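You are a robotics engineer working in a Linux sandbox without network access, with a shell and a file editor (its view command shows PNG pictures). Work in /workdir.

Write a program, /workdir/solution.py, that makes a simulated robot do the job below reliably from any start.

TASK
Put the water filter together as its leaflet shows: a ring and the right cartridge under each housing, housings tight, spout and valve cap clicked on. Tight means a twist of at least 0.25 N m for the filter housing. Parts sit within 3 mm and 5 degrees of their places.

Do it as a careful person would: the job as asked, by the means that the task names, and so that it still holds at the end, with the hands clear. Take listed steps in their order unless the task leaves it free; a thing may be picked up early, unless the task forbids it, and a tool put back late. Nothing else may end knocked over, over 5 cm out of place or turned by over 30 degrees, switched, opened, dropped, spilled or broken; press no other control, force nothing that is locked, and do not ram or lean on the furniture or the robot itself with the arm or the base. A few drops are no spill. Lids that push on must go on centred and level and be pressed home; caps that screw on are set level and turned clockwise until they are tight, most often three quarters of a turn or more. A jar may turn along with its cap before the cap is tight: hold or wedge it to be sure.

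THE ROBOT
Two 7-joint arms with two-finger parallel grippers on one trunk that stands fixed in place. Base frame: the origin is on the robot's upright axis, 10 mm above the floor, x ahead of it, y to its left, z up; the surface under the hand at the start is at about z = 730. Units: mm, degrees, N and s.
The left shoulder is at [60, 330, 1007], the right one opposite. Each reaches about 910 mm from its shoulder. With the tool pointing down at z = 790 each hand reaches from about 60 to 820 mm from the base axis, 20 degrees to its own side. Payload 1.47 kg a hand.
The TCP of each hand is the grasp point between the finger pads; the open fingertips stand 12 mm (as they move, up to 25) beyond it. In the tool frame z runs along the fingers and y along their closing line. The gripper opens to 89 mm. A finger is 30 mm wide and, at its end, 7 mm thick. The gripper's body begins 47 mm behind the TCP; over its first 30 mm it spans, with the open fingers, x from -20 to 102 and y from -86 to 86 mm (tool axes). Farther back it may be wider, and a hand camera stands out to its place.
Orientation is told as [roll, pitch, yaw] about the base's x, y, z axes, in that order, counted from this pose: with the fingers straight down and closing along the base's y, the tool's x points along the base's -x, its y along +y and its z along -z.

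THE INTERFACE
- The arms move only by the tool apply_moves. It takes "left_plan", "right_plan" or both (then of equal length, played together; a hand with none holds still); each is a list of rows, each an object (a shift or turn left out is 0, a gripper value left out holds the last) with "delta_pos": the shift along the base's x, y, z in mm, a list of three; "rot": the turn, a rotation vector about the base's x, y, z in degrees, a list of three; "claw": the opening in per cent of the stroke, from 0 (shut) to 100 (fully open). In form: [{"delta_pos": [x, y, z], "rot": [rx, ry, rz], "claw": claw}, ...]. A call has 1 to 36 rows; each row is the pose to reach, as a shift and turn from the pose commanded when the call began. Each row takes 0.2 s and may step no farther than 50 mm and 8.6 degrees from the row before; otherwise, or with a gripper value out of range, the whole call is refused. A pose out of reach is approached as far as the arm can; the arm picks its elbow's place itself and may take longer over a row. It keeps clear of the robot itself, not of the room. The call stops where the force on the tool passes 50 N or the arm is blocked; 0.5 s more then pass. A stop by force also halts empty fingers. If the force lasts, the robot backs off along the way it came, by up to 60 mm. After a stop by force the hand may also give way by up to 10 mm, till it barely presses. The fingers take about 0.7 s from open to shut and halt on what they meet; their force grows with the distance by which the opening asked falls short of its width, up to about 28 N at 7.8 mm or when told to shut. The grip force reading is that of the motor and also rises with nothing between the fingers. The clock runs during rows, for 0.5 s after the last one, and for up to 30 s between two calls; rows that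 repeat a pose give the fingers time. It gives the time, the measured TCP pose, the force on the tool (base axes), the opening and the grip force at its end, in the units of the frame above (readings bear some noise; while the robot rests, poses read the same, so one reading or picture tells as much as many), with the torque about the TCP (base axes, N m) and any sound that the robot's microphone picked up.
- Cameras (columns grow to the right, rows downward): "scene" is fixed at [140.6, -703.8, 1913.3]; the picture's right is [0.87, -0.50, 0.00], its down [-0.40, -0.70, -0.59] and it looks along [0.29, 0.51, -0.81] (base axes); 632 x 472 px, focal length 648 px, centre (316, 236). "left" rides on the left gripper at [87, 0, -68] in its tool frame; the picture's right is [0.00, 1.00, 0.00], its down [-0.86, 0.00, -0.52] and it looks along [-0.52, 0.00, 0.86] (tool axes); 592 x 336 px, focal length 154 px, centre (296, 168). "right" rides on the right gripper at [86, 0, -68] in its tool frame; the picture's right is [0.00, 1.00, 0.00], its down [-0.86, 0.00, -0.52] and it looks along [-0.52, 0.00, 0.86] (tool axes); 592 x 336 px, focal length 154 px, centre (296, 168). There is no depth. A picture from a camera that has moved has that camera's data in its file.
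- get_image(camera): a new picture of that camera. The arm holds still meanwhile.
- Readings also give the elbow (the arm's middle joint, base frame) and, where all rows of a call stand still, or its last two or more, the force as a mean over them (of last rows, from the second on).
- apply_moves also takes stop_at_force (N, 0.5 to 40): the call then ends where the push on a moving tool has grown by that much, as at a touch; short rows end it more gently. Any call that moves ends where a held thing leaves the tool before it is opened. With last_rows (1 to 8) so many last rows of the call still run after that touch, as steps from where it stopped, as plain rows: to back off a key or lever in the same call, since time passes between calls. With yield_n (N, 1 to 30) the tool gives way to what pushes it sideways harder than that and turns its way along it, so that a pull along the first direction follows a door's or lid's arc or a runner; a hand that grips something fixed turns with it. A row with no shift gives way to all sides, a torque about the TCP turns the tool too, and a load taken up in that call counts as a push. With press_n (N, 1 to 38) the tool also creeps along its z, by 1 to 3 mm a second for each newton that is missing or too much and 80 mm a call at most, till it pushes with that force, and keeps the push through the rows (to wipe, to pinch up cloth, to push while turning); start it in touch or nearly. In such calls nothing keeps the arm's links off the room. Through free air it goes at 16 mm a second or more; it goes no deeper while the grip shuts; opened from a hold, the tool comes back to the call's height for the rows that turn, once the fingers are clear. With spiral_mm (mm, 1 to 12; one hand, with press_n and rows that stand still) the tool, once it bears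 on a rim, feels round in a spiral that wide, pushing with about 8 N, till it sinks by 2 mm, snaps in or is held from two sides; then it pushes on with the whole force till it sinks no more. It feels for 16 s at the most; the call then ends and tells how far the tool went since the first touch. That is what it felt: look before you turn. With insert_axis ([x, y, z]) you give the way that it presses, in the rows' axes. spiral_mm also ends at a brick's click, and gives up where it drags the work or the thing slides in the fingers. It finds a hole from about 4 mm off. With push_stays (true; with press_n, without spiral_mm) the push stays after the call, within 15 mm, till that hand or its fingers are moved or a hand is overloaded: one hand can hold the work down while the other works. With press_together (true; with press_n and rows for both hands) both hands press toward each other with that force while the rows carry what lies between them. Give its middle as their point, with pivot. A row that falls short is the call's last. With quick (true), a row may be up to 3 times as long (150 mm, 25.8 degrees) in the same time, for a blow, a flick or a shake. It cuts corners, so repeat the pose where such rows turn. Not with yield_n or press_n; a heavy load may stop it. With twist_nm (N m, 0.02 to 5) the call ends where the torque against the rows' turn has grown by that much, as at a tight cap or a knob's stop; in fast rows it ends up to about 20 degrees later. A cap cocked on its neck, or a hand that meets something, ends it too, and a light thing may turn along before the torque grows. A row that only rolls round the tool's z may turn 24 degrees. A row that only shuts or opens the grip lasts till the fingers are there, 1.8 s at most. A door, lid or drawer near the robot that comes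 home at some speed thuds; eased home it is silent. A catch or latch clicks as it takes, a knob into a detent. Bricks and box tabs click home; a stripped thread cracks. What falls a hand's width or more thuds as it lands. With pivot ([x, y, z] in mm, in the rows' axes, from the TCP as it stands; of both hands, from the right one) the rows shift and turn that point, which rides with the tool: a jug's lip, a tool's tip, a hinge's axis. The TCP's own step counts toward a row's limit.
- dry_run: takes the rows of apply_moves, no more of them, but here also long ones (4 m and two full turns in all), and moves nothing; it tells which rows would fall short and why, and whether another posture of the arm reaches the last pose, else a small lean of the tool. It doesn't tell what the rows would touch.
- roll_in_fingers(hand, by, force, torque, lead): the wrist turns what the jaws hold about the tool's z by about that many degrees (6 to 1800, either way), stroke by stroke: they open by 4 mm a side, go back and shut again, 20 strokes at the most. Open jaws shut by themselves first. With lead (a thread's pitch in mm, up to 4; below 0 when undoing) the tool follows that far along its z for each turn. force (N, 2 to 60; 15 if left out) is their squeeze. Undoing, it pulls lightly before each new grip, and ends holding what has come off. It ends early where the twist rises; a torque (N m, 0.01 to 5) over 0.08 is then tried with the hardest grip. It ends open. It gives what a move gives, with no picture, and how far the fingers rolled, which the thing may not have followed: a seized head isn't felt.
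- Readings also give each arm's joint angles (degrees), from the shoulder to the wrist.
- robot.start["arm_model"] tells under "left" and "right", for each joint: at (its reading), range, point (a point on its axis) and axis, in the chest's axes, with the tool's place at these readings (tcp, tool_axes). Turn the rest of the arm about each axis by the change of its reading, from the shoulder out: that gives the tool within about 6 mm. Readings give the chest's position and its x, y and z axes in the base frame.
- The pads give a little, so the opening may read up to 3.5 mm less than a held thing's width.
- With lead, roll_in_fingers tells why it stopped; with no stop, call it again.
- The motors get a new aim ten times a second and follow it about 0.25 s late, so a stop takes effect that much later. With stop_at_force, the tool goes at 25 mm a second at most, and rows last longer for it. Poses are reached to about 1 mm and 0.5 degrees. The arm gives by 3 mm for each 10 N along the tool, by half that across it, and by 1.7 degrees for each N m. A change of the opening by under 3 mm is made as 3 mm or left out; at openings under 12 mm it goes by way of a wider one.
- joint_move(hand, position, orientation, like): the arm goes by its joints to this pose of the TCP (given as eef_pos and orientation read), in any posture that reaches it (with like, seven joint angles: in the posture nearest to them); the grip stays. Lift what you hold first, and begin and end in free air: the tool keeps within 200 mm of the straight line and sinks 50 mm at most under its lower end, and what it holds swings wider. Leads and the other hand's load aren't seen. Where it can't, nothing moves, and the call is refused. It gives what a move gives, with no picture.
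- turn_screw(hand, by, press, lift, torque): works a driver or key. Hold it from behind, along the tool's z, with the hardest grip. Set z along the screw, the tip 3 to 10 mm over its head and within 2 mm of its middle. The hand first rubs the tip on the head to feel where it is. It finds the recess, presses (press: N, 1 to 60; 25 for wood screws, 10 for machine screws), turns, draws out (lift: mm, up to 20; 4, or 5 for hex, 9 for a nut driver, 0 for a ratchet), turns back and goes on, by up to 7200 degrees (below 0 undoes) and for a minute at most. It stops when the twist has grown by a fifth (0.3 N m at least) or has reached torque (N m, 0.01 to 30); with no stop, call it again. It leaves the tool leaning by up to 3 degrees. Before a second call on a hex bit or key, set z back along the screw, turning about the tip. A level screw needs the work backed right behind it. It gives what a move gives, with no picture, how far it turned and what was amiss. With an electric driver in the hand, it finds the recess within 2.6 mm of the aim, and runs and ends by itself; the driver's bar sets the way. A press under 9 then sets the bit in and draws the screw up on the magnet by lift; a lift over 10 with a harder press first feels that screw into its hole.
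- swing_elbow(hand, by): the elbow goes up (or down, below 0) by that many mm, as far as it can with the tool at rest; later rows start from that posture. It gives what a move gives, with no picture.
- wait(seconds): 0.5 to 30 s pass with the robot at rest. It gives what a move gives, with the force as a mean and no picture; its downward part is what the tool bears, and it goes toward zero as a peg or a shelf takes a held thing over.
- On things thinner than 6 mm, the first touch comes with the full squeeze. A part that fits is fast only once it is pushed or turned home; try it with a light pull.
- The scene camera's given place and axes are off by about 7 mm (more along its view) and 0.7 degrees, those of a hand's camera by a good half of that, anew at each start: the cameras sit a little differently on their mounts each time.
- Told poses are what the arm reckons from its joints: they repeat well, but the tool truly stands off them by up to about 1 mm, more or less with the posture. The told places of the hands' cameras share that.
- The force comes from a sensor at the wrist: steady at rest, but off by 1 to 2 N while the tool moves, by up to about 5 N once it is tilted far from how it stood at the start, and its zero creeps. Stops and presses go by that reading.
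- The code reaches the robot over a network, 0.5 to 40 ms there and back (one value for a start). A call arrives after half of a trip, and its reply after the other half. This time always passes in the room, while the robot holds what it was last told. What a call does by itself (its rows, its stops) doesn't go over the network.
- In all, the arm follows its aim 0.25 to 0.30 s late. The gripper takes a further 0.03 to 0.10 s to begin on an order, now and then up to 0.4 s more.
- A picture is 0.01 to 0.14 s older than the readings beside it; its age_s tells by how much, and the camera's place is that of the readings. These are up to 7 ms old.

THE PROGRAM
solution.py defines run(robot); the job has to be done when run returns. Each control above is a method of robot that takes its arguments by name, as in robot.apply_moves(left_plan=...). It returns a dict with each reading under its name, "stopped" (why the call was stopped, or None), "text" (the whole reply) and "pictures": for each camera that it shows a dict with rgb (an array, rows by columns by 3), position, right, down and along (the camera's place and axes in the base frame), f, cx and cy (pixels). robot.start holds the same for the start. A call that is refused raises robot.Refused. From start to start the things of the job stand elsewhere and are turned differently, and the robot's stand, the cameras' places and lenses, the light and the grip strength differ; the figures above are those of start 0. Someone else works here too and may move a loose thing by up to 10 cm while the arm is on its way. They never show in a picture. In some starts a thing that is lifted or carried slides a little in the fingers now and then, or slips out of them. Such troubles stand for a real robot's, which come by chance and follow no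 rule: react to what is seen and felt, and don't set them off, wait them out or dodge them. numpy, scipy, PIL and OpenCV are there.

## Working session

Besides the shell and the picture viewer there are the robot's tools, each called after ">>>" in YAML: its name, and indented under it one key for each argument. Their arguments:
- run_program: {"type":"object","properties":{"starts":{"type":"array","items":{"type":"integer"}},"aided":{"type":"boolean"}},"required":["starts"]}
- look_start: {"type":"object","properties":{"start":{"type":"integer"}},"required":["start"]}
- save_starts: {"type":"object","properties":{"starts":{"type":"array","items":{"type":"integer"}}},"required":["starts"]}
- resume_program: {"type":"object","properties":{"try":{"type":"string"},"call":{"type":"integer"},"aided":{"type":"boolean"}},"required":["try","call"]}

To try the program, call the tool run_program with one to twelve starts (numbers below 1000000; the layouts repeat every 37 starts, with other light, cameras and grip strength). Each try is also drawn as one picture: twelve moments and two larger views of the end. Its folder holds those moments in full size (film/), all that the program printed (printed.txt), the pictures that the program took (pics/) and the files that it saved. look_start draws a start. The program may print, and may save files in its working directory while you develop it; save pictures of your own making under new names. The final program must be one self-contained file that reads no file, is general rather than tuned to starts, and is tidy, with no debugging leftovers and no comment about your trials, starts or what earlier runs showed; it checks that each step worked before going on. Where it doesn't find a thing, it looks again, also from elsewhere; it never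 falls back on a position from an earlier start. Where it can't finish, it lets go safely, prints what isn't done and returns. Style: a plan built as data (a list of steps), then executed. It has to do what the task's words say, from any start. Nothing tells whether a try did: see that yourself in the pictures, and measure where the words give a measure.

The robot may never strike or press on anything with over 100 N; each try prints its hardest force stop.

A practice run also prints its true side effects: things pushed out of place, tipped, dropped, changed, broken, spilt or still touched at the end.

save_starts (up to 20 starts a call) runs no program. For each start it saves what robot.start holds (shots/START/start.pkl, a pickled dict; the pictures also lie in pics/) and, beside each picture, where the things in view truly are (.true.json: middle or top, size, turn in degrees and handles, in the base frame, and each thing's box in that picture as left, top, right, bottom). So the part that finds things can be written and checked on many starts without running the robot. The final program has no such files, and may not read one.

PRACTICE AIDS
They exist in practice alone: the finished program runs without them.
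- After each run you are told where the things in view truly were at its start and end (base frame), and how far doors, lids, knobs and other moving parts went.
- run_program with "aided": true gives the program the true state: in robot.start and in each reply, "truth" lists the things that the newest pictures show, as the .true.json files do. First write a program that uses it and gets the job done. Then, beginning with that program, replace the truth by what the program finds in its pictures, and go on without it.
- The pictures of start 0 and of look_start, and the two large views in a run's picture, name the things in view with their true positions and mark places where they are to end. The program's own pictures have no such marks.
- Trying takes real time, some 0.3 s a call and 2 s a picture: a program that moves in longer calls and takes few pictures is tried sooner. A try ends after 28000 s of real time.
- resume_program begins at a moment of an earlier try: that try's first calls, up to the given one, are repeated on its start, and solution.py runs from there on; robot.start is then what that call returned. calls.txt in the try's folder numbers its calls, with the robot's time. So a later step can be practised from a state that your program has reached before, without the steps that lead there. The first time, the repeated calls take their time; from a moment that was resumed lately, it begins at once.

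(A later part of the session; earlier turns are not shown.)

View /workdir/v/m24.png

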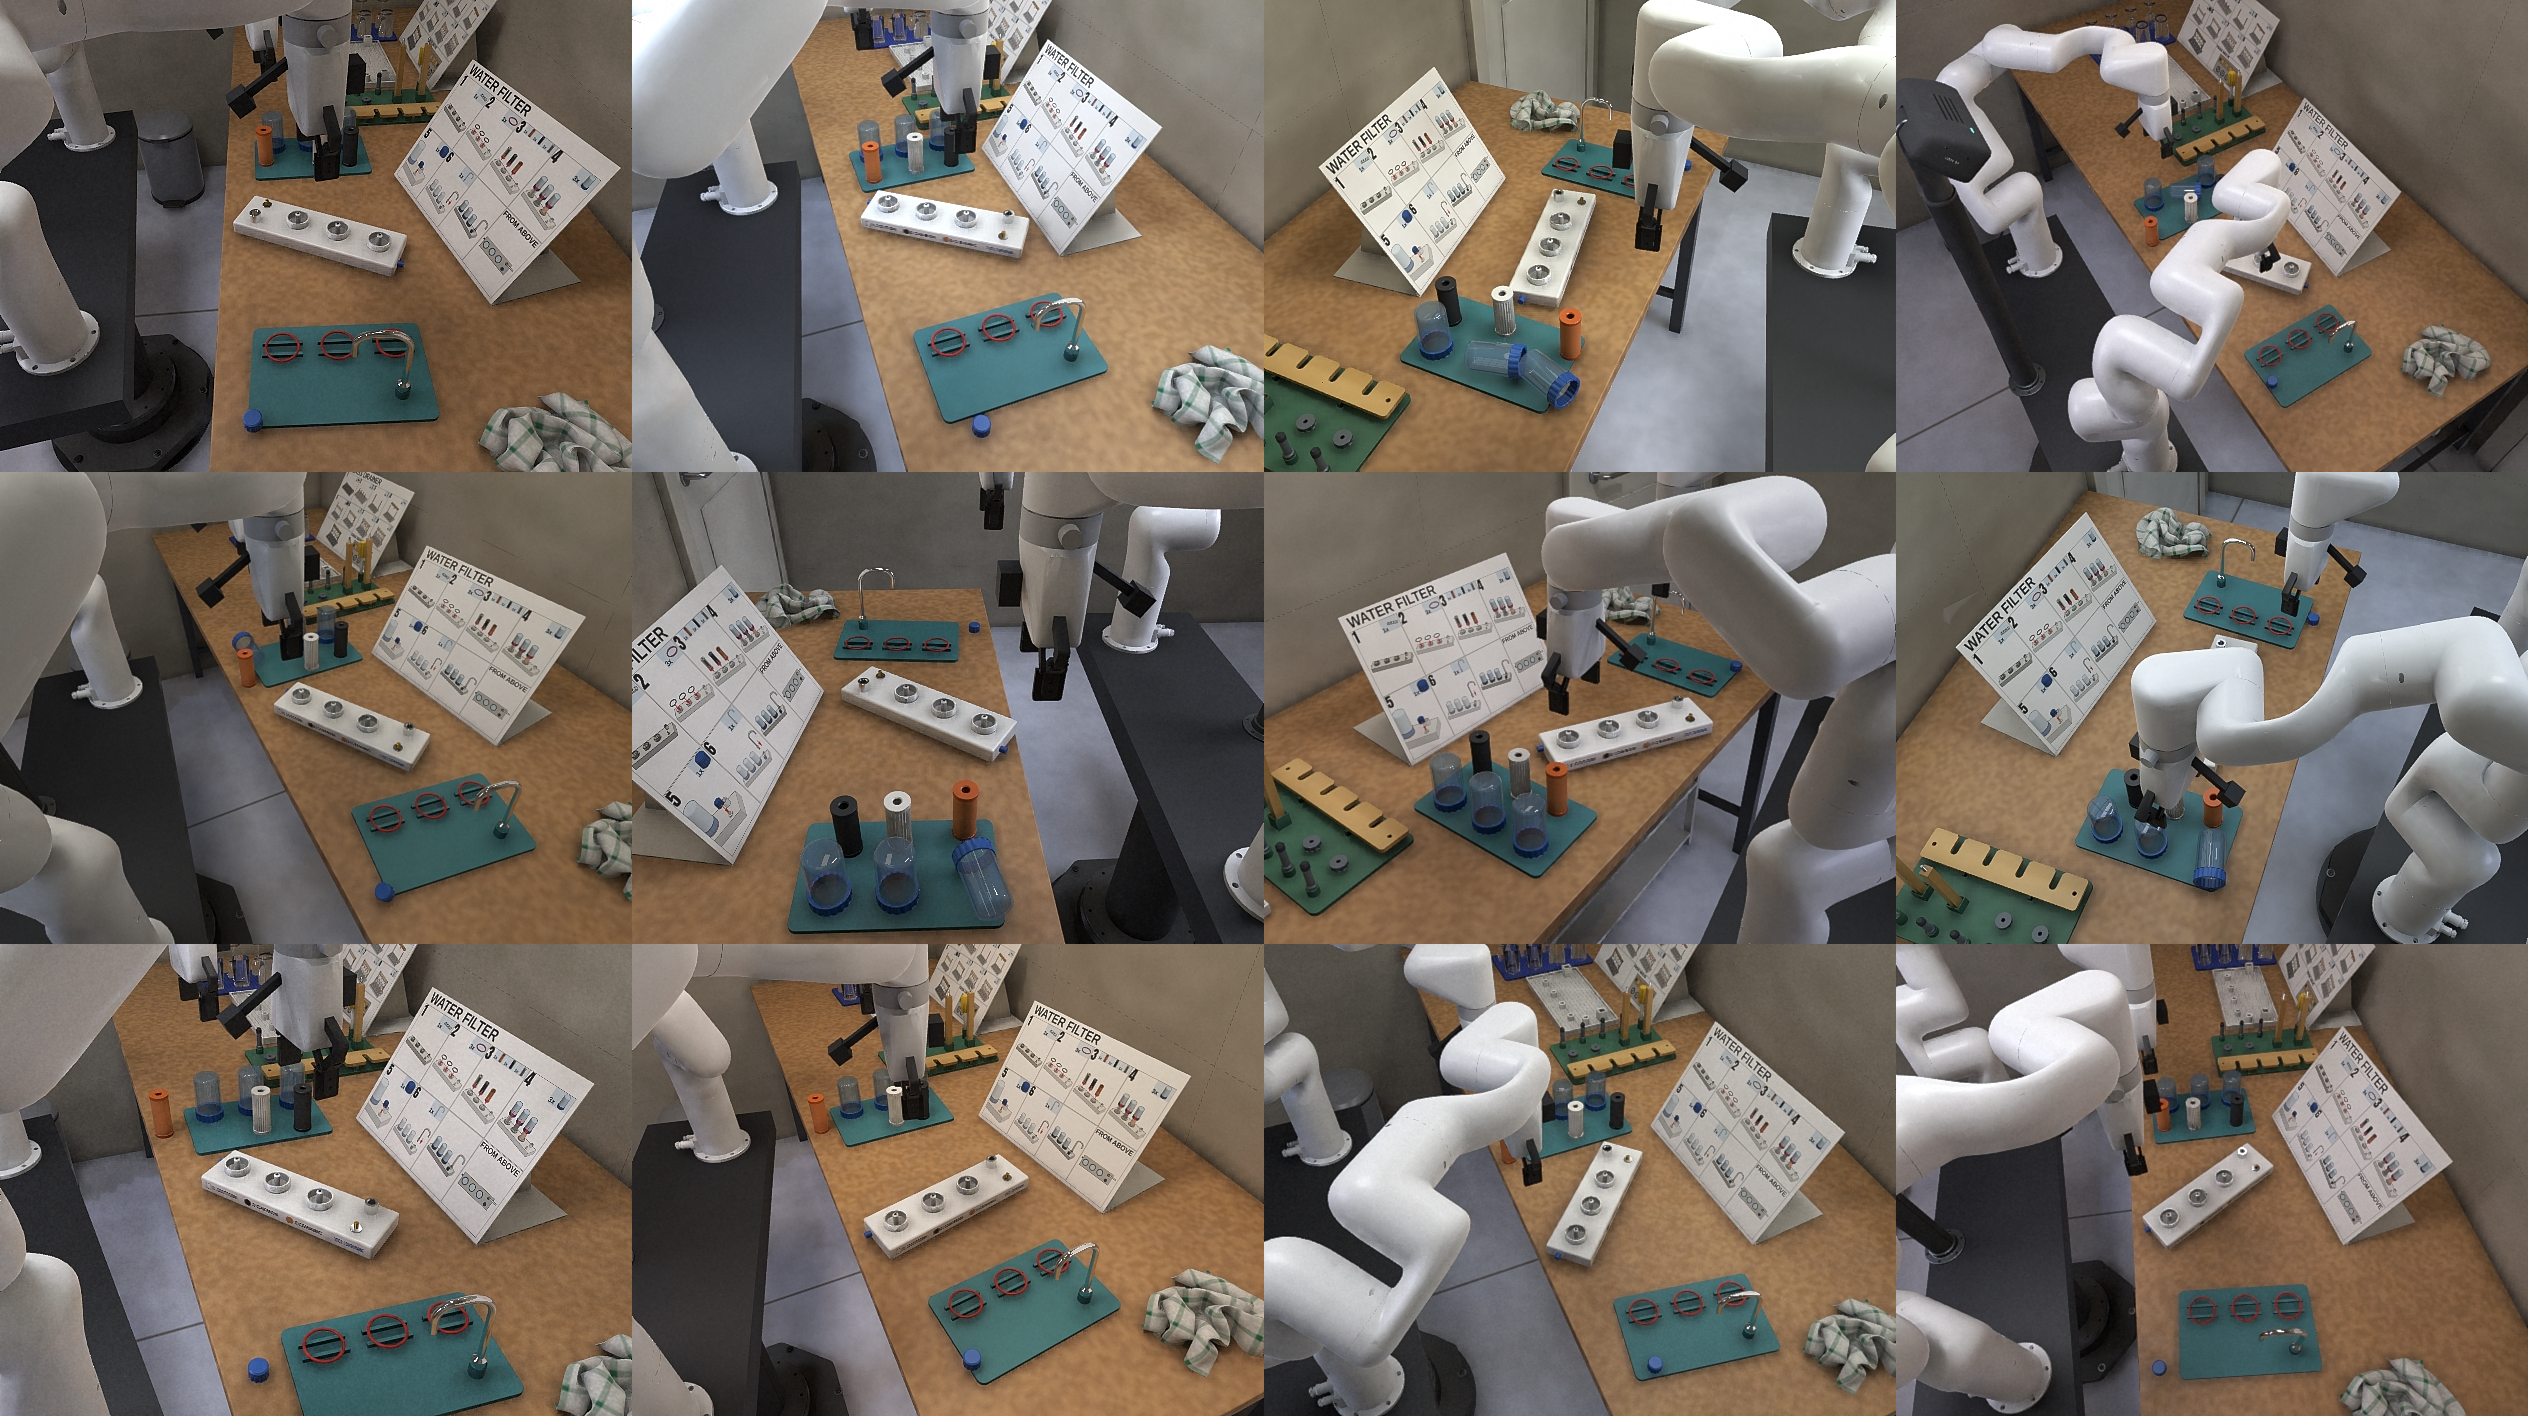

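>>> look_start:
  start: 6

```text
time_s: 0.0
left_eef_pos: [494.5, 608.8, 1007.1]
left_orientation: [0.0, -0.1, -0.1]
left_force: [0.0, 0.0, 0.0]
left_wrist_torque: [0.0, 0.0, 0.0]
left_finger_gap: 88.7
left_grasp_force: 0.1
left_joint angles: [-10.4, 8.2, -23.9, 101.2, 3.6, 71.3, 144.6]
left_elbow: [143.9, 366.9, 1290.0]
right_eef_pos: [493.5, -290.9, 1032.3]
right_orientation: [0.0, 0.0, 0.0]
right_force: [0.0, 0.0, 0.0]
right_wrist_torque: [0.0, 0.0, 0.0]
right_finger_gap: 88.7
right_grasp_force: 0.1
right_joint angles: [91.3, -35.1, -68.1, 113.4, -32.6, 82.7, -147.8]
right_elbow: [111.9, -480.9, 1258.0]
chest position: [-0.1, 0.3, 1007.0]
chest axes: [[1.0, -0.0001, 0.0], [0.0001, 1.0, 0.0], [0.0, 0.0, 1.0]]
pictures: runs/003_start6/pics/000_scene.png, runs/003_start6/pics/000_right.png, runs/003_start6/pics/000_left.png
```

```bash
cd /workdir; python3 -c "
from PIL import Image
im=Image.open('runs/003_start6/pics/000_scene.png'); im.resize((1264,944),Image.LANCZOS).save('v/a.png')"
```

```text
(no output)
```

View /workdir/v/a.png

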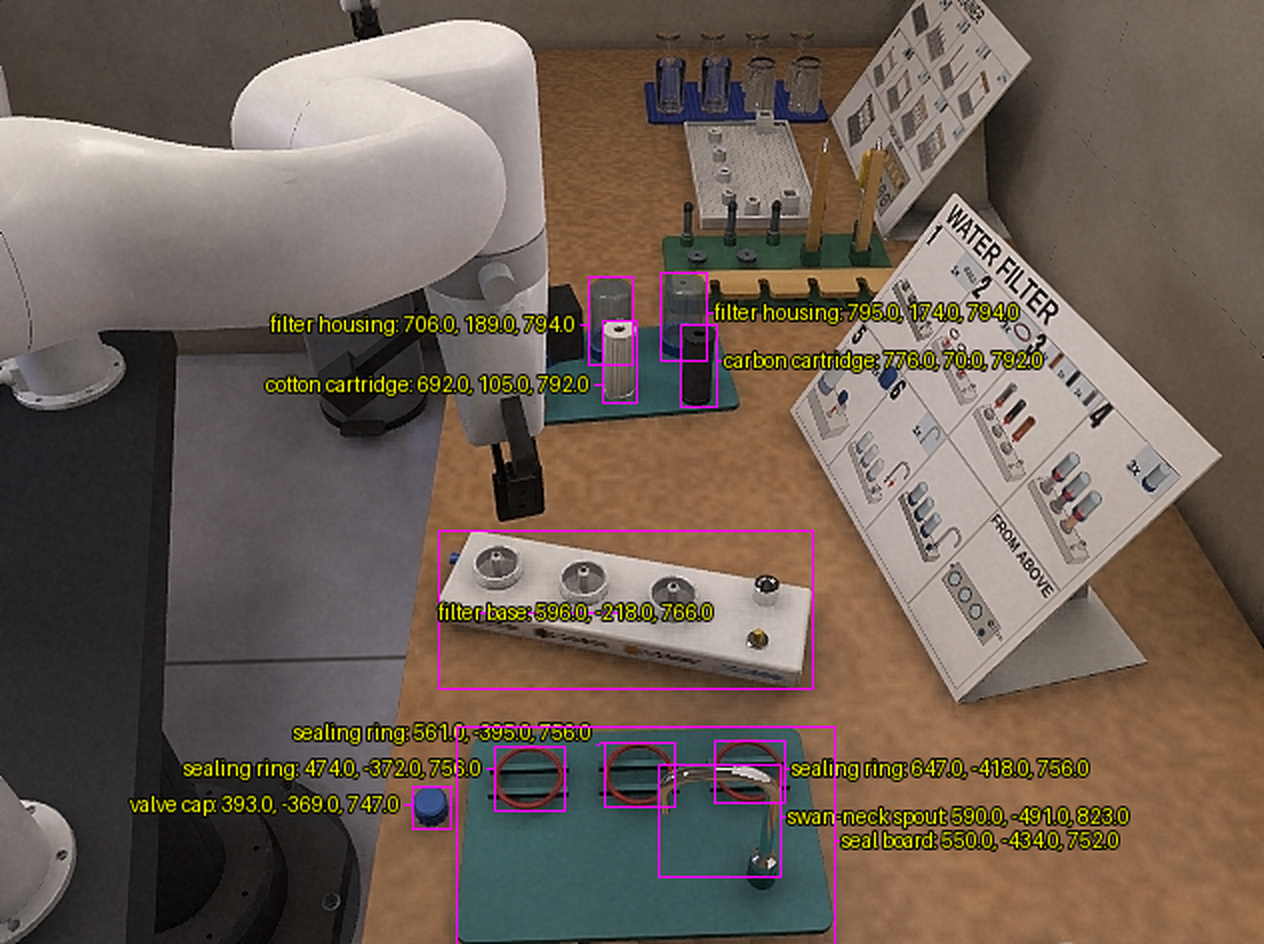

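```bash
cd /workdir; mkdir -p dev; cat > dev/xlib.py <<'E'
import numpy as np, pickle, cv2, time
from scipy.spatial.transform import Rotation as Rot
R0=np.diag([-1.,1,-1])
def rv(v): return Rot.from_rotvec(np.asarray(v,float),degrees=True).as_matrix()
def Rz(a): return rv([0,0,a])
def down(yaw=0,pitch=0): return Rz(yaw)@rv([0,pitch,0])@R0
class X:
    def __init__(s,robot):
        s.r=robot; s.last=robot.start; s.truth=robot.start.get('truth'); s.n=0; s.log=[]
    def pose(s,h):
        return np.array(s.last[h+'_eef_pos'],float), Rot.from_euler('xyz',s.last[h+'_orientation'],degrees=True).as_matrix()@R0
    def up(s,r):
        if 'left_eef_pos' in r: s.last=r
        if r.get('truth'): s.truth=r['truth']
        return r
    def say(s,h,tag=''):
        L=s.last
        extra={k:v for k,v in L.items() if not k.startswith(('left','right','chest')) and k not in('text','pictures','truth','time_s','arm_model') and v}
        print(tag,'t',L['time_s'],L[h+'_eef_pos'],L[h+'_orientation'],'F',L[h+'_force'],'T',L[h+'_wrist_torque'],'gap',L[h+'_finger_gap'],L[h+'_grasp_force'],'q',[round(x) for x in L[h+'_joint angles']],extra)
    def go(s,h,p=None,R=None,claw=None,step=40,rstep=8,hold=0,**kw):
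        while True:
            p0,Rc=s.pose(h)
            d=np.zeros(3) if p is None else np.asarray(p,float)-p0
            w=np.zeros(3) if R is None else Rot.from_matrix(R@Rc.T).as_rotvec(degrees=True)
            n=int(max(1,np.ceil(np.linalg.norm(d)/step),np.ceil(np.linalg.norm(w)/rstep)))
            rows=[dict(delta_pos=(d*min(1,i/n)).tolist(),rot=(w*min(1,i/n)).tolist()) for i in range(1,n+1+hold)]
            if claw is not None: rows[0]['claw']=claw
            r=s.up(s.r.apply_moves(**{h+'_plan':rows[:36]},**kw))
            if len(rows)<=36 or r['stopped']: return r
    def rel(s,h,d=(0,0,0),w=(0,0,0),**kw):
        p,R=s.pose(h); return s.go(h,p+np.array(d),rv(w)@R,**kw)
    def grip(s,h,claw): return s.up(s.r.apply_moves(**{h+'_plan':[dict(claw=claw)]}))
    def jm(s,h,p,R,**kw):
        return s.up(s.r.joint_move(hand=h,position=[float(x) for x in p],orientation=Rot.from_matrix(R@R0).as_euler('xyz',degrees=True).tolist(),**kw))
    def pic(s,c,tag=''):
        r=s.up(s.r.get_image(camera=c)); P=dict(r['pictures'][c]); P['truth']=r.get('truth'); P['cam']=c; P['tag']=tag
        if c!='scene': P['pose']=s.pose(c); P['gap']=s.last[c+'_finger_gap']
        pickle.dump(P,open('p%03d.pkl'%s.n,'wb')); s.n+=1
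        return P
    def things(s,name,T=None): return [t for t in (T or s.truth) if name in t['name']]
E
cat > dev/e1.py <<'E'
def run(robot):
    x=X(robot); T=x.truth
    print(T)
    L=x.things('leaflet')[0]; B=x.things('base')[0]
    c=np.array(L['centre']); yaw=L['yaw']+90
    h='right'
    x.go('left',[400,450,1050],down())
    f=Rz(yaw)@[1,0,0]; l=Rz(yaw)@[0,1,0]
    a=np.radians(28)
    upv=f*np.sin(a)+np.array([0,0,np.cos(a)]); nrm=-f*np.cos(a)+np.array([0,0,np.sin(a)])
    foot=c-f*96; foot[2]=L['foot_top_z'][0]
    R=down(yaw,-25)
    for v,d in[(200,125),(90,135)]:
        for u in [150,50,-50,-150]:
            cam=foot+upv*v+l*u+nrm*d
            x.go(h,cam-R@[86,0,-68],R,stop_at_force=8) if 0 else x.go(h,cam-R@[86,0,-68],R)
            x.say(h); P=x.pic(h)
    print(x.last['text'])
    x.go(h,[500,-250,1000],down(0))
    b=np.array(B['centre']); Rb=Rz(B['yaw']); z0=B['foot_top_z'][0]
    for u in [-120,-40,40,130]:
        for pit in [0,30]:
            R=down(B['yaw']-90,pit); p=b+Rb@[u,0,0]; p[2]=z0+85
            if pit: p=p+Rz(B['yaw']-90)@[40,0,0]
            x.go(h,p,R); x.say(h); x.pic(h)
    x.pic('scene')
E
cat dev/xlib.py dev/e1.py > solution.py
```

```text
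(no output)
```

>>> run_program:
  starts: [21]
  aided: true

```text
start 21: the program ran to its end; ended at 36 s after 35 calls; force stops 0; side effects: none; picture: runs/004_start21/film.png
truly, at the start (base frame, mm): filter base middle [481.0, -139.0, 760.0], turned 51.0 degrees; cotton cartridge middle [553.0, 98.0, 786.0], turned -101.0 degrees; carbon cartridge middle [641.0, 81.0, 786.0], turned -101.0 degrees; ceramic cartridge middle [460.0, 92.0, 786.0], turned -33.0 degrees; sealing ring middle [370.0, -381.0, 750.0], turned -101.0 degrees; sealing ring middle [458.0, -398.0, 750.0], turned -101.0 degrees; sealing ring middle [547.0, -415.0, 750.0], turned -101.0 degrees; filter housing middle [480.0, 199.0, 788.0], turned -101.0 degrees; filter housing middle [569.0, 182.0, 788.0], turned -101.0 degrees; filter housing middle [657.0, 165.0, 788.0], turned -101.0 degrees; swan-neck spout middle [494.0, -491.0, 818.0], turned 169.0 degrees; valve cap middle [311.0, -446.0, 750.0], turned 114.0 degrees; cartridge board middle [561.0, 142.0, 736.0], turned -101.0 degrees; seal board middle [451.0, -437.0, 746.0], turned -101.0 degrees; filter leaflet middle [824.0, -224.0, 865.0], turned -98.0 degrees; thumb nut middle [722.0, 372.0, 748.0], turned -101.0 degrees
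truly, at the end (base frame, mm): filter base middle [481.0, -139.0, 760.0], turned 51.0 degrees; cotton cartridge middle [553.0, 98.0, 786.0], turned -101.0 degrees; carbon cartridge middle [641.0, 81.0, 786.0], turned -101.0 degrees; ceramic cartridge middle [460.0, 92.0, 786.0], turned -33.0 degrees; sealing ring middle [370.0, -381.0, 750.0], turned -101.0 degrees; sealing ring middle [458.0, -398.0, 750.0], turned -101.0 degrees; sealing ring middle [547.0, -415.0, 750.0], turned -101.0 degrees; filter housing middle [480.0, 199.0, 788.0], turned -101.0 degrees; filter housing middle [569.0, 182.0, 788.0], turned -101.0 degrees; filter housing middle [657.0, 165.0, 788.0], turned -101.0 degrees; swan-neck spout middle [494.0, -491.0, 818.0], turned 169.0 degrees; valve cap middle [311.0, -446.0, 750.0], turned 114.0 degrees; cartridge board middle [561.0, 142.0, 736.0], turned -101.0 degrees; filter leaflet middle [824.0, -224.0, 865.0], turned -98.0 degrees; seal board middle [451.0, -437.0, 746.0], turned -101.0 degrees; slotted hanger middle [820.0, 271.0, 756.0], turned -11.0 degrees
gap 88.8 0.1 q [-6, 38, 4, 76, -8, 41, -170] {}
 t 14.8 [778.6, -69.3, 849.3] [-0.1, -25.1, -7.9] F [0.0, 0.1, -0.3] T [-0.01, 0.0, 0.01] gap 88.8 0.2 q [23, 53, -1, 66, -18, 41, -138] {}
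 t 16.7 [765.2, -163.3, 848.8] [0.1, -24.8, -7.9] F [0.0, 0.0, 0.0] T [0.0, 0.02, 0.02] gap 88.8 0.2 q [15, 43, 0, 83, -18, 32, -144] {}
 t 18.0 [751.5, -265.3, 850.1] [-0.1, -25.0, -8.2] F [0.4, -0.8, 0.3] T [0.08, 0.09, 0.04] gap 88.8 0.1 q [6, 36, 1, 95, -15, 25, -154] {}
 t 19.2 [736.9, -361.4, 849.4] [0.0, -25.0, -8.0] F [0.9, 0.3, 0.1] T [-0.03, 0.15, -0.02] gap 88.8 0.1 q [-7, 34, 5, 100, -13, 22, -165] {}
time_s: 19.2
left_eef_pos: [400.2, 449.5, 1050.7]
left_orientation: [0.0, -0.1, 0.0]
left_force: [-0.2, 0.2, -0.2]
left_wrist_torque: [-0.03, -0.02, 0.0]
left_finger_gap: 88.8
left_grasp_force: 0.0
left_joint angles: [40.5, -36.5, -44.9, 124.5, -25.0, 83.7, -175.3]
left_elbow: [-26.0, 451.8, 1265.0]
right_eef_pos: [736.9, -361.4, 849.4]
right_orientation: [0.0, -25.0, -8.0]
right_force: [0.9, 0.3, 0.1]
right_wrist_torque: [-0.03, 0.15, -0.02]
right_finger_gap: 88.8
right_grasp_force: 0.1
right_joint angles: [-7.1, 33.5, 5.0, 100.3, -12.6, 21.9, -164.8]
right_elbow: [264.0, -350.9, 1222.9]
right joints allow a turn about the tool's z of: [360.0, -40.0]
chest position: [-0.2, 0.0, 1006.9]
chest axes: [[1.0, -0.0002, 0.0], [0.0002, 1.0, 0.0], [0.0, 0.0, 1.0]]
 t 23.9 [405.7, -234.1, 817.7] [-0.2, 0.3, -39.1] F [-0.1, 0.1, 0.0] T [-0.01, -0.01, 0.01] gap 88.8 0.0 q [-5, -5, 21, 151, 4, 35, -128] {}
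 t 25.3 [437.0, -257.1, 817.4] [0.2, 30.1, -39.2] F [0.1, 0.6, -0.2] T [-0.07, 0.01, 0.03] gap 88.8 0.0 q [-12, 15, 13, 125, 18, 64, -150] {}
 t 26.6 [455.8, -170.5, 816.5] [-0.3, -0.2, -39.2] F [-0.1, 0.0, -0.2] T [-0.01, -0.01, 0.01] gap 88.8 0.0 q [4, 7, 18, 137, -4, 37, -116] {}
 t 27.9 [487.0, -194.4, 817.7] [0.5, 29.9, -38.5] F [-0.2, 0.8, -0.4] T [-0.09, -0.01, 0.02] gap 88.8 0.0 q [-8, 24, 18, 113, 16, 65, -142] {}
 t 29.3 [506.2, -108.2, 816.1] [0.0, 0.0, -39.2] F [-0.3, 0.0, -0.1] T [0.01, -0.04, 0.02] gap 88.8 0.0 q [12, 18, 15, 121, -7, 41, -109] {}
 t 31.4 [536.1, -132.7, 816.2] [-0.1, 30.0, -38.8] F [-0.3, 0.5, -0.1] T [-0.06, -0.03, 0.0] gap 88.8 0.1 q [-4, 35, 20, 98, 13, 68, -133] {}
 t 33.5 [564.4, -39.4, 818.7] [0.1, 0.1, -39.2] F [-0.3, -0.1, 0.1] T [0.01, -0.05, 0.0] gap 88.8 0.0 q [19, 32, 13, 100, -9, 50, -105] {}
 t 35.6 [592.9, -61.6, 816.3] [0.2, 30.0, -39.0] F [0.0, 0.4, 0.0] T [-0.06, -0.01, 0.01] gap 88.8 0.1 q [3, 49, 22, 74, 10, 75, -125] {}
```

```bash
cd /workdir; ls runs/004_start21 runs/004_start21/pics | head -70; cat > mont.py <<'E'
import sys,pickle,cv2,numpy as np
def load(f):
    return pickle.load(open(f,'rb'))['rgb'][...,::-1] if f.endswith('pkl') else cv2.imread(f)
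def mont(ims,cols,sc,out='v/a.png',crop=None):
    if crop: ims=[i[crop[1]:crop[3],crop[0]:crop[2]] for i in ims]
    ims=[cv2.resize(np.ascontiguousarray(i),None,fx=sc,fy=sc,interpolation=cv2.INTER_CUBIC) for i in ims]
    h=max(i.shape[0] for i in ims); w=max(i.shape[1] for i in ims); rows=-(-len(ims)//cols)
    W=np.zeros((h*rows,w*cols,3),np.uint8)
    for k,i in enumerate(ims): W[h*(k//cols):h*(k//cols)+i.shape[0],w*(k%cols):w*(k%cols)+i.shape[1]]=i
    cv2.imwrite(out,W)
if __name__=='__main__':
    a=sys.argv[1:]; crop=None
    if a[2].count(',')==3: crop=list(map(int,a.pop(2).split(',')))
    mont([load(f) for f in a[2:]],int(a[0]),float(a[1]),crop=crop)
E
python3 - <<'E'
from mont import *
mont([load('runs/004_start21/p%03d.pkl'%i)[::-1,::-1] for i in range(8)],4,2,crop=(156,50,436,336))
E
```

```text
runs/004_start21:
calls.txt
film
film.png
p000.pkl
p001.pkl
p002.pkl
p003.pkl
p004.pkl
p005.pkl
p006.pkl
p007.pkl
p008.pkl
p009.pkl
p010.pkl
p011.pkl
p012.pkl
p013.pkl
p014.pkl
p015.pkl
p016.pkl
pics
printed.txt
solution.py

runs/004_start21/pics:
000_left.json
000_left.png
000_right.json
000_right.png
000_scene.json
000_scene.png
004_right.json
004_right.png
006_right.json
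006_right.png
008_right.json
008_right.png
010_right.json
010_right.png
013_right.json
013_right.png
015_right.json
015_right.png
017_right.json
017_right.png
019_right.json
019_right.png
023_right.json
023_right.png
025_right.json
025_right.png
028_right.json
028_right.png
030_right.json
030_right.png
032_right.json
032_right.png
034_right.json
034_right.png
037_right.json
037_right.png
039_right.json
039_right.png
040_scene.json
040_scene.png
```

View /workdir/v/a.png

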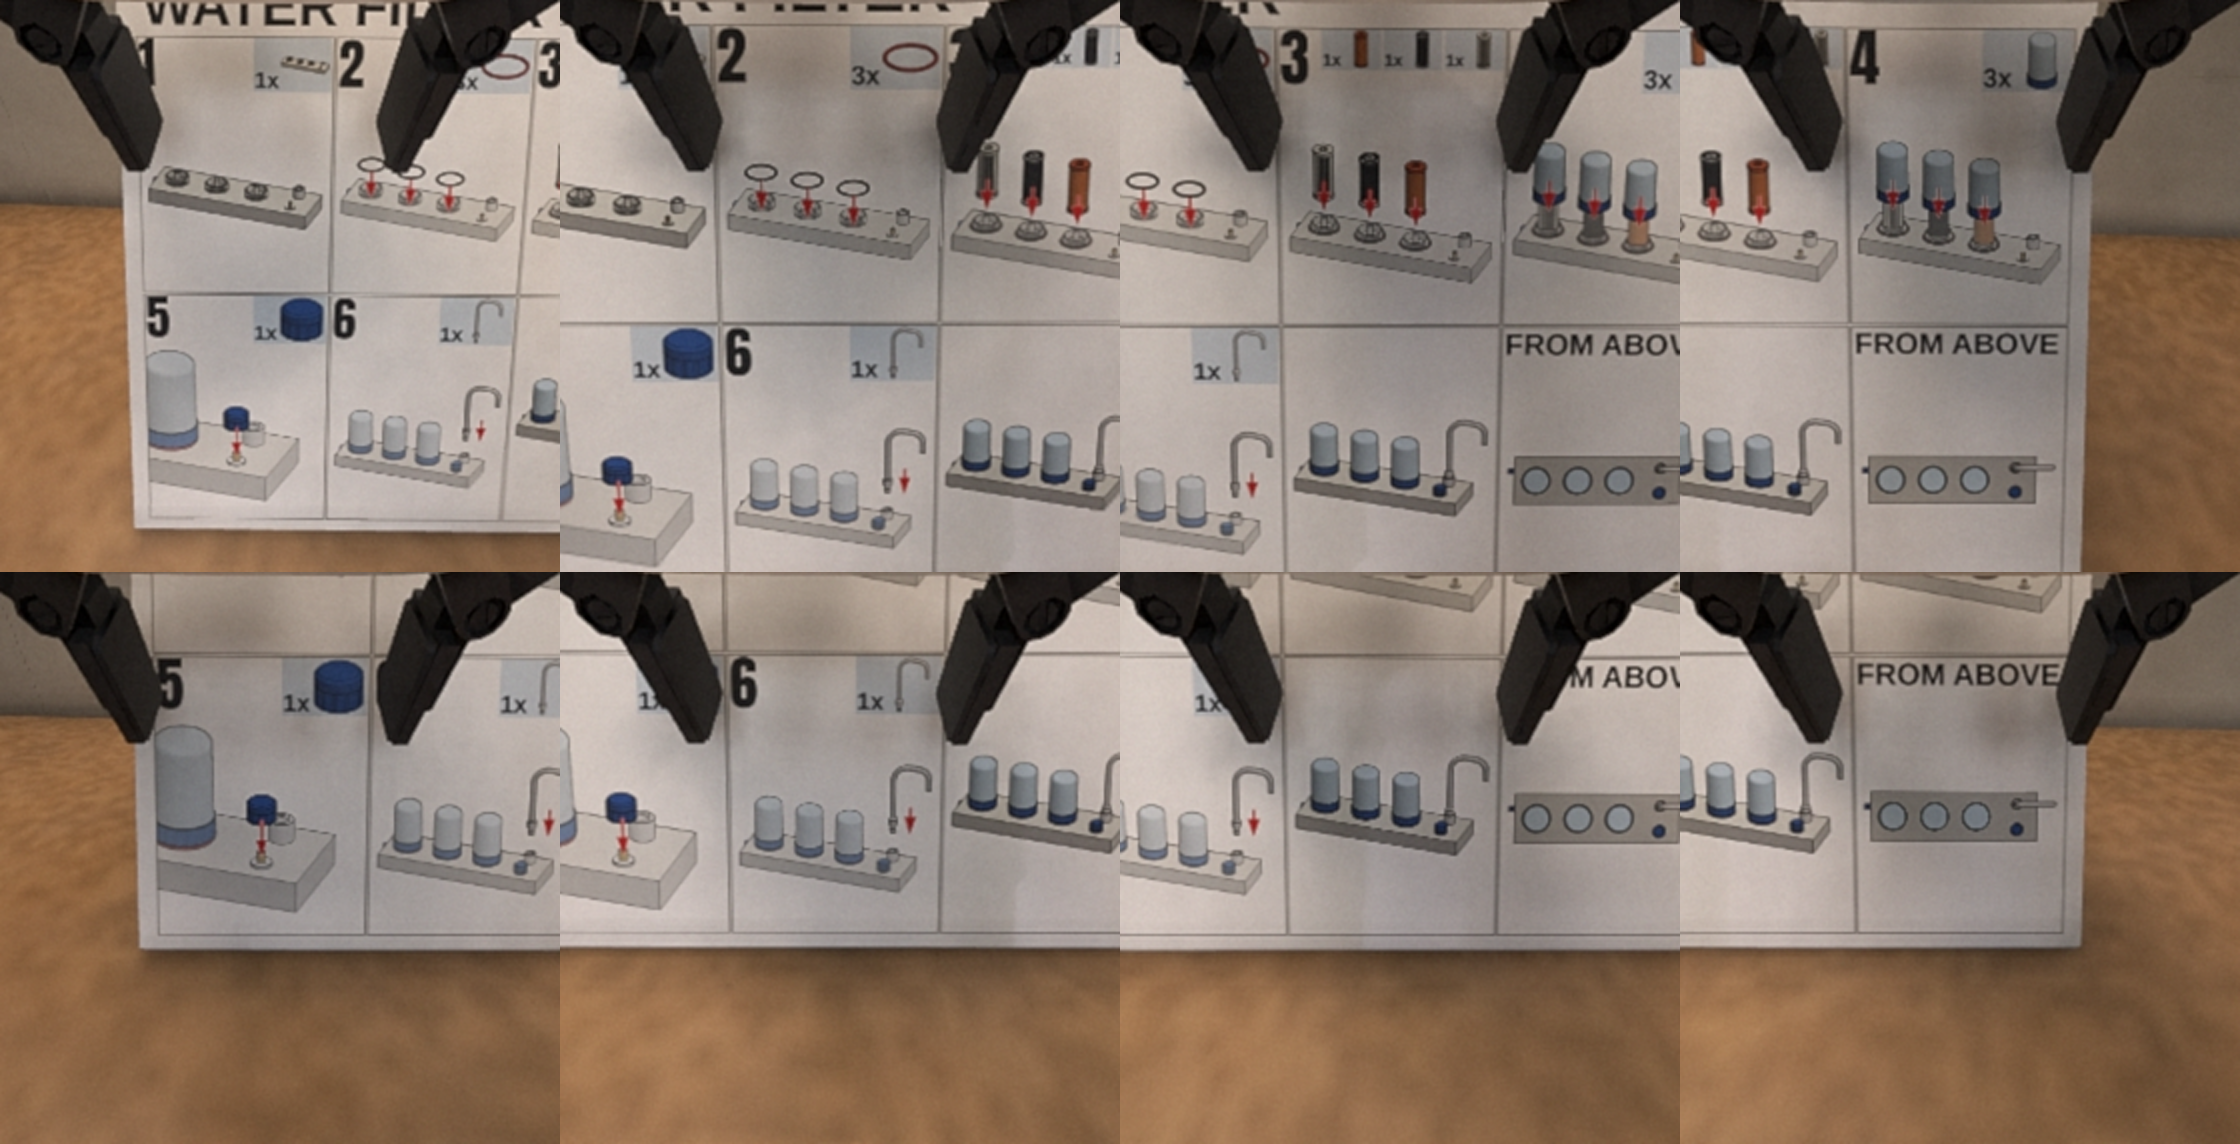

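```bash
cd /workdir; python3 - <<'E'
from mont import *
mont([load('runs/004_start21/p%03d.pkl'%i)[::-1,::-1] for i in [8,11,12,15]],2,2.2,crop=(66,50,526,300))
E
head -c 1500 runs/004_start21/printed.txt; tail -5 runs/004_start21/calls.txt | cut -c1-300
```

```text
[{'name': 'filter base', 'centre': [481.0, -139.0, 760.0], 'size': [352.0, 100.0, 56.0], 'yaw': 51.0, 'tilt': 0, 'foot_top_z': [732.0, 788.0]}, {'name': 'cotton cartridge', 'centre': [553.0, 98.0, 786.0], 'size': [37.0, 35.0, 92.0], 'yaw': -101.0, 'tilt': 0, 'foot_top_z': [740.0, 832.0]}, {'name': 'carbon cartridge', 'centre': [641.0, 81.0, 786.0], 'size': [37.0, 35.0, 92.0], 'yaw': -101.0, 'tilt': 0, 'foot_top_z': [740.0, 832.0]}, {'name': 'ceramic cartridge', 'centre': [460.0, 92.0, 786.0], 'size': [37.0, 35.0, 92.0], 'yaw': -33.0, 'tilt': 0, 'foot_top_z': [740.0, 832.0]}, {'name': 'sealing ring', 'centre': [370.0, -381.0, 750.0], 'size': [56.0, 56.0, 4.0], 'yaw': -101.0, 'tilt': 0, 'foot_top_z': [748.0, 752.0]}, {'name': 'sealing ring', 'centre': [458.0, -398.0, 750.0], 'size': [56.0, 56.0, 4.0], 'yaw': -101.0, 'tilt': 0, 'foot_top_z': [748.0, 752.0]}, {'name': 'sealing ring', 'centre': [547.0, -415.0, 750.0], 'size': [56.0, 56.0, 4.0], 'yaw': -101.0, 'tilt': 0, 'foot_top_z': [748.0, 752.0]}, {'name': 'filter housing', 'centre': [480.0, 199.0, 788.0], 'size': [57.0, 57.0, 96.0], 'yaw': -101.0, 'tilt': 0, 'foot_top_z': [740.0, 836.0]}, {'name': 'filter housing', 'centre': [569.0, 182.0, 788.0], 'size': [57.0, 57.0, 96.0], 'yaw': -101.0, 'tilt': 0, 'foot_top_z': [740.0, 836.0]}, {'name': 'filter housing', 'centre': [657.0, 165.0, 788.0], 'size': [57.0, 57.0, 96.0], 'yaw': -101.0, 'tilt': 0, 'foot_top_z': [740.0, 836.0]}, {'name': 'swan-neck spout', 'centre': [494.0, -491.0, 31 33.5 s apply_moves
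32 33.5 s get_image
33 35.6 s apply_moves
34 35.6 s get_image
35 35.7 s get_image
```

View /workdir/v/a.png

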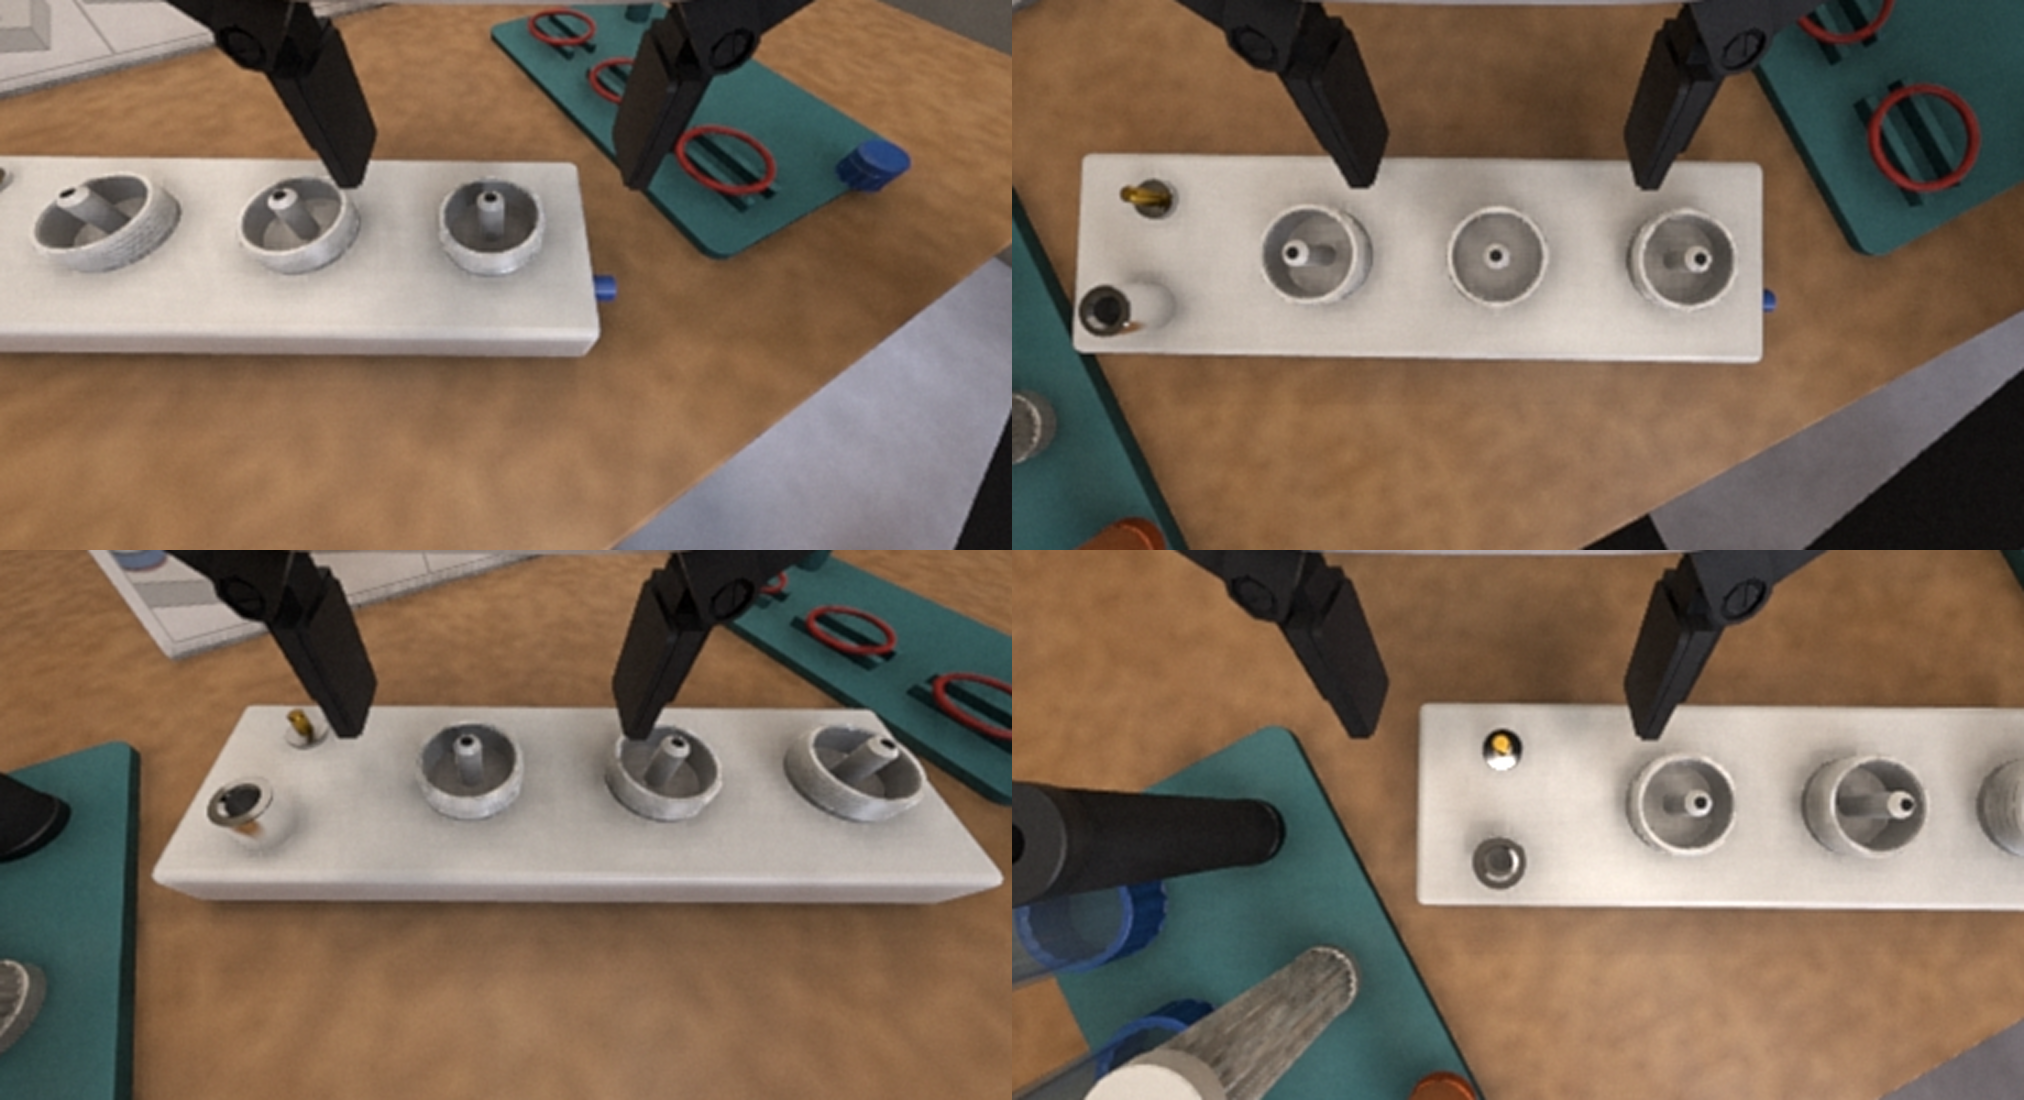

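```bash
cd /workdir; cat > geo1.py <<'E'
import pickle,numpy as np,cv2
from scipy.optimize import least_squares
from scipy.spatial.transform import Rotation as Rot
import sys; sys.path.insert(0,'dev')
from xlib import *
from mont import *
Ps=[pickle.load(open('runs/004_start21/p%03d.pkl'%i,'rb')) for i in range(8,16)]
def cam(P,c):
    A=np.array([P['right'],P['down'],P['along']]).T
    return P['position']+A@c[:3], A@rv(c[3:6])
def proj(P,X,c=np.zeros(6)):
    o,A=cam(P,c); Y=(np.atleast_2d(X)-o)@A
    return Y[:,:2]/Y[:,2:]*P['f']+[P['cx']-.5,P['cy']-.5]
b=np.array([481,-139,732.]);Rb=Rz(51)
H=np.array([b+Rb@[u+6,0,56] for u in(-130,-50,30)])
obs=[]
for k,P in enumerate(Ps):
    g=P['rgb'].astype(float).mean(2)
    dog=cv2.GaussianBlur(g,None or (0,0),1.5)-cv2.GaussianBlur(g,(0,0),3.5)
    for j,(u,v) in enumerate(proj(P,H)):
        u,v=int(u),int(v); w=dog[v-9:v+10,u-9:u+10]; a,c=np.unravel_index(w.argmin(),w.shape); v+=a-9;u+=c-9
        w=g[v-5:v+6,u-5:u+6]; m=np.clip((w.min()+np.percentile(w,80))/2-w,0,None)
        yy,xx=np.mgrid[-5:6,-5:6]; m*=(xx**2+yy**2<20)
        obs.append((k,j,u+(m*xx).sum()/m.sum(),v+(m*yy).sum()/m.sum()))
def res(x): return np.concatenate([proj(Ps[k],x[6+3*j:9+3*j],x[:6])[0]-[u,v] for k,j,u,v in obs]+[x[:3]/3*.2,x[3:6]/.4*.2])
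r=least_squares(res,np.r_[np.zeros(6),H.ravel()],loss='soft_l1',f_scale=.5)
np.set_printoptions(precision=2,suppress=True,linewidth=150)
print(r.x[:6]); print(r.fun); Hh=r.x[6:].reshape(3,3); print((Hh-b)@Rb)
c=r.x[:6]; d=Hh[2]-Hh[0]; Rb=Rz(np.degrees(np.arctan2(d[1],d[0]))); o=Hh[1]-[0,0,56]
def ortho(P,z,x0,x1,y0,y1,s=6):
    xs,ys=np.meshgrid(np.arange(x0,x1,1/s),np.arange(y1,y0,-1/s)); X=np.stack([xs,ys,0*xs+z],-1).reshape(-1,3)@Rb.T+o
    uv=proj(P,X,c).reshape(*xs.shape,2).astype(np.float32)
    im=cv2.remap(P['rgb'][...,::-1].copy(),uv[...,0],uv[...,1],cv2.INTER_CUBIC)
    for x in range(x0,x1,10):
        for y in range(y1,y0,-10): cv2.circle(im,((x-x0)*s,(y1-y)*s),2 if x%50==0 and y%50==0 else 1,(0,0,255),-1)
    return im
if __name__=='__main__':
    mont([ortho(Ps[3],30,-150,230,-60,60,5),ortho(Ps[7],30,-150,230,-60,60,5),ortho(Ps[6],30,-150,230,-60,60,5)],1,1)
E
python3 geo1.py
```

```text
Traceback (most recent call last):
  File "/workdir/geo1.py", line 21, in <module>
    u,v=int(u),int(v); w=dog[v-9:v+10,u-9:u+10]; a,c=np.unravel_index(w.argmin(),w.shape); v+=a-9;u+=c-9
                                                                      ~~~~~~~~^^
ValueError: attempt to get argmin of an empty sequence
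```

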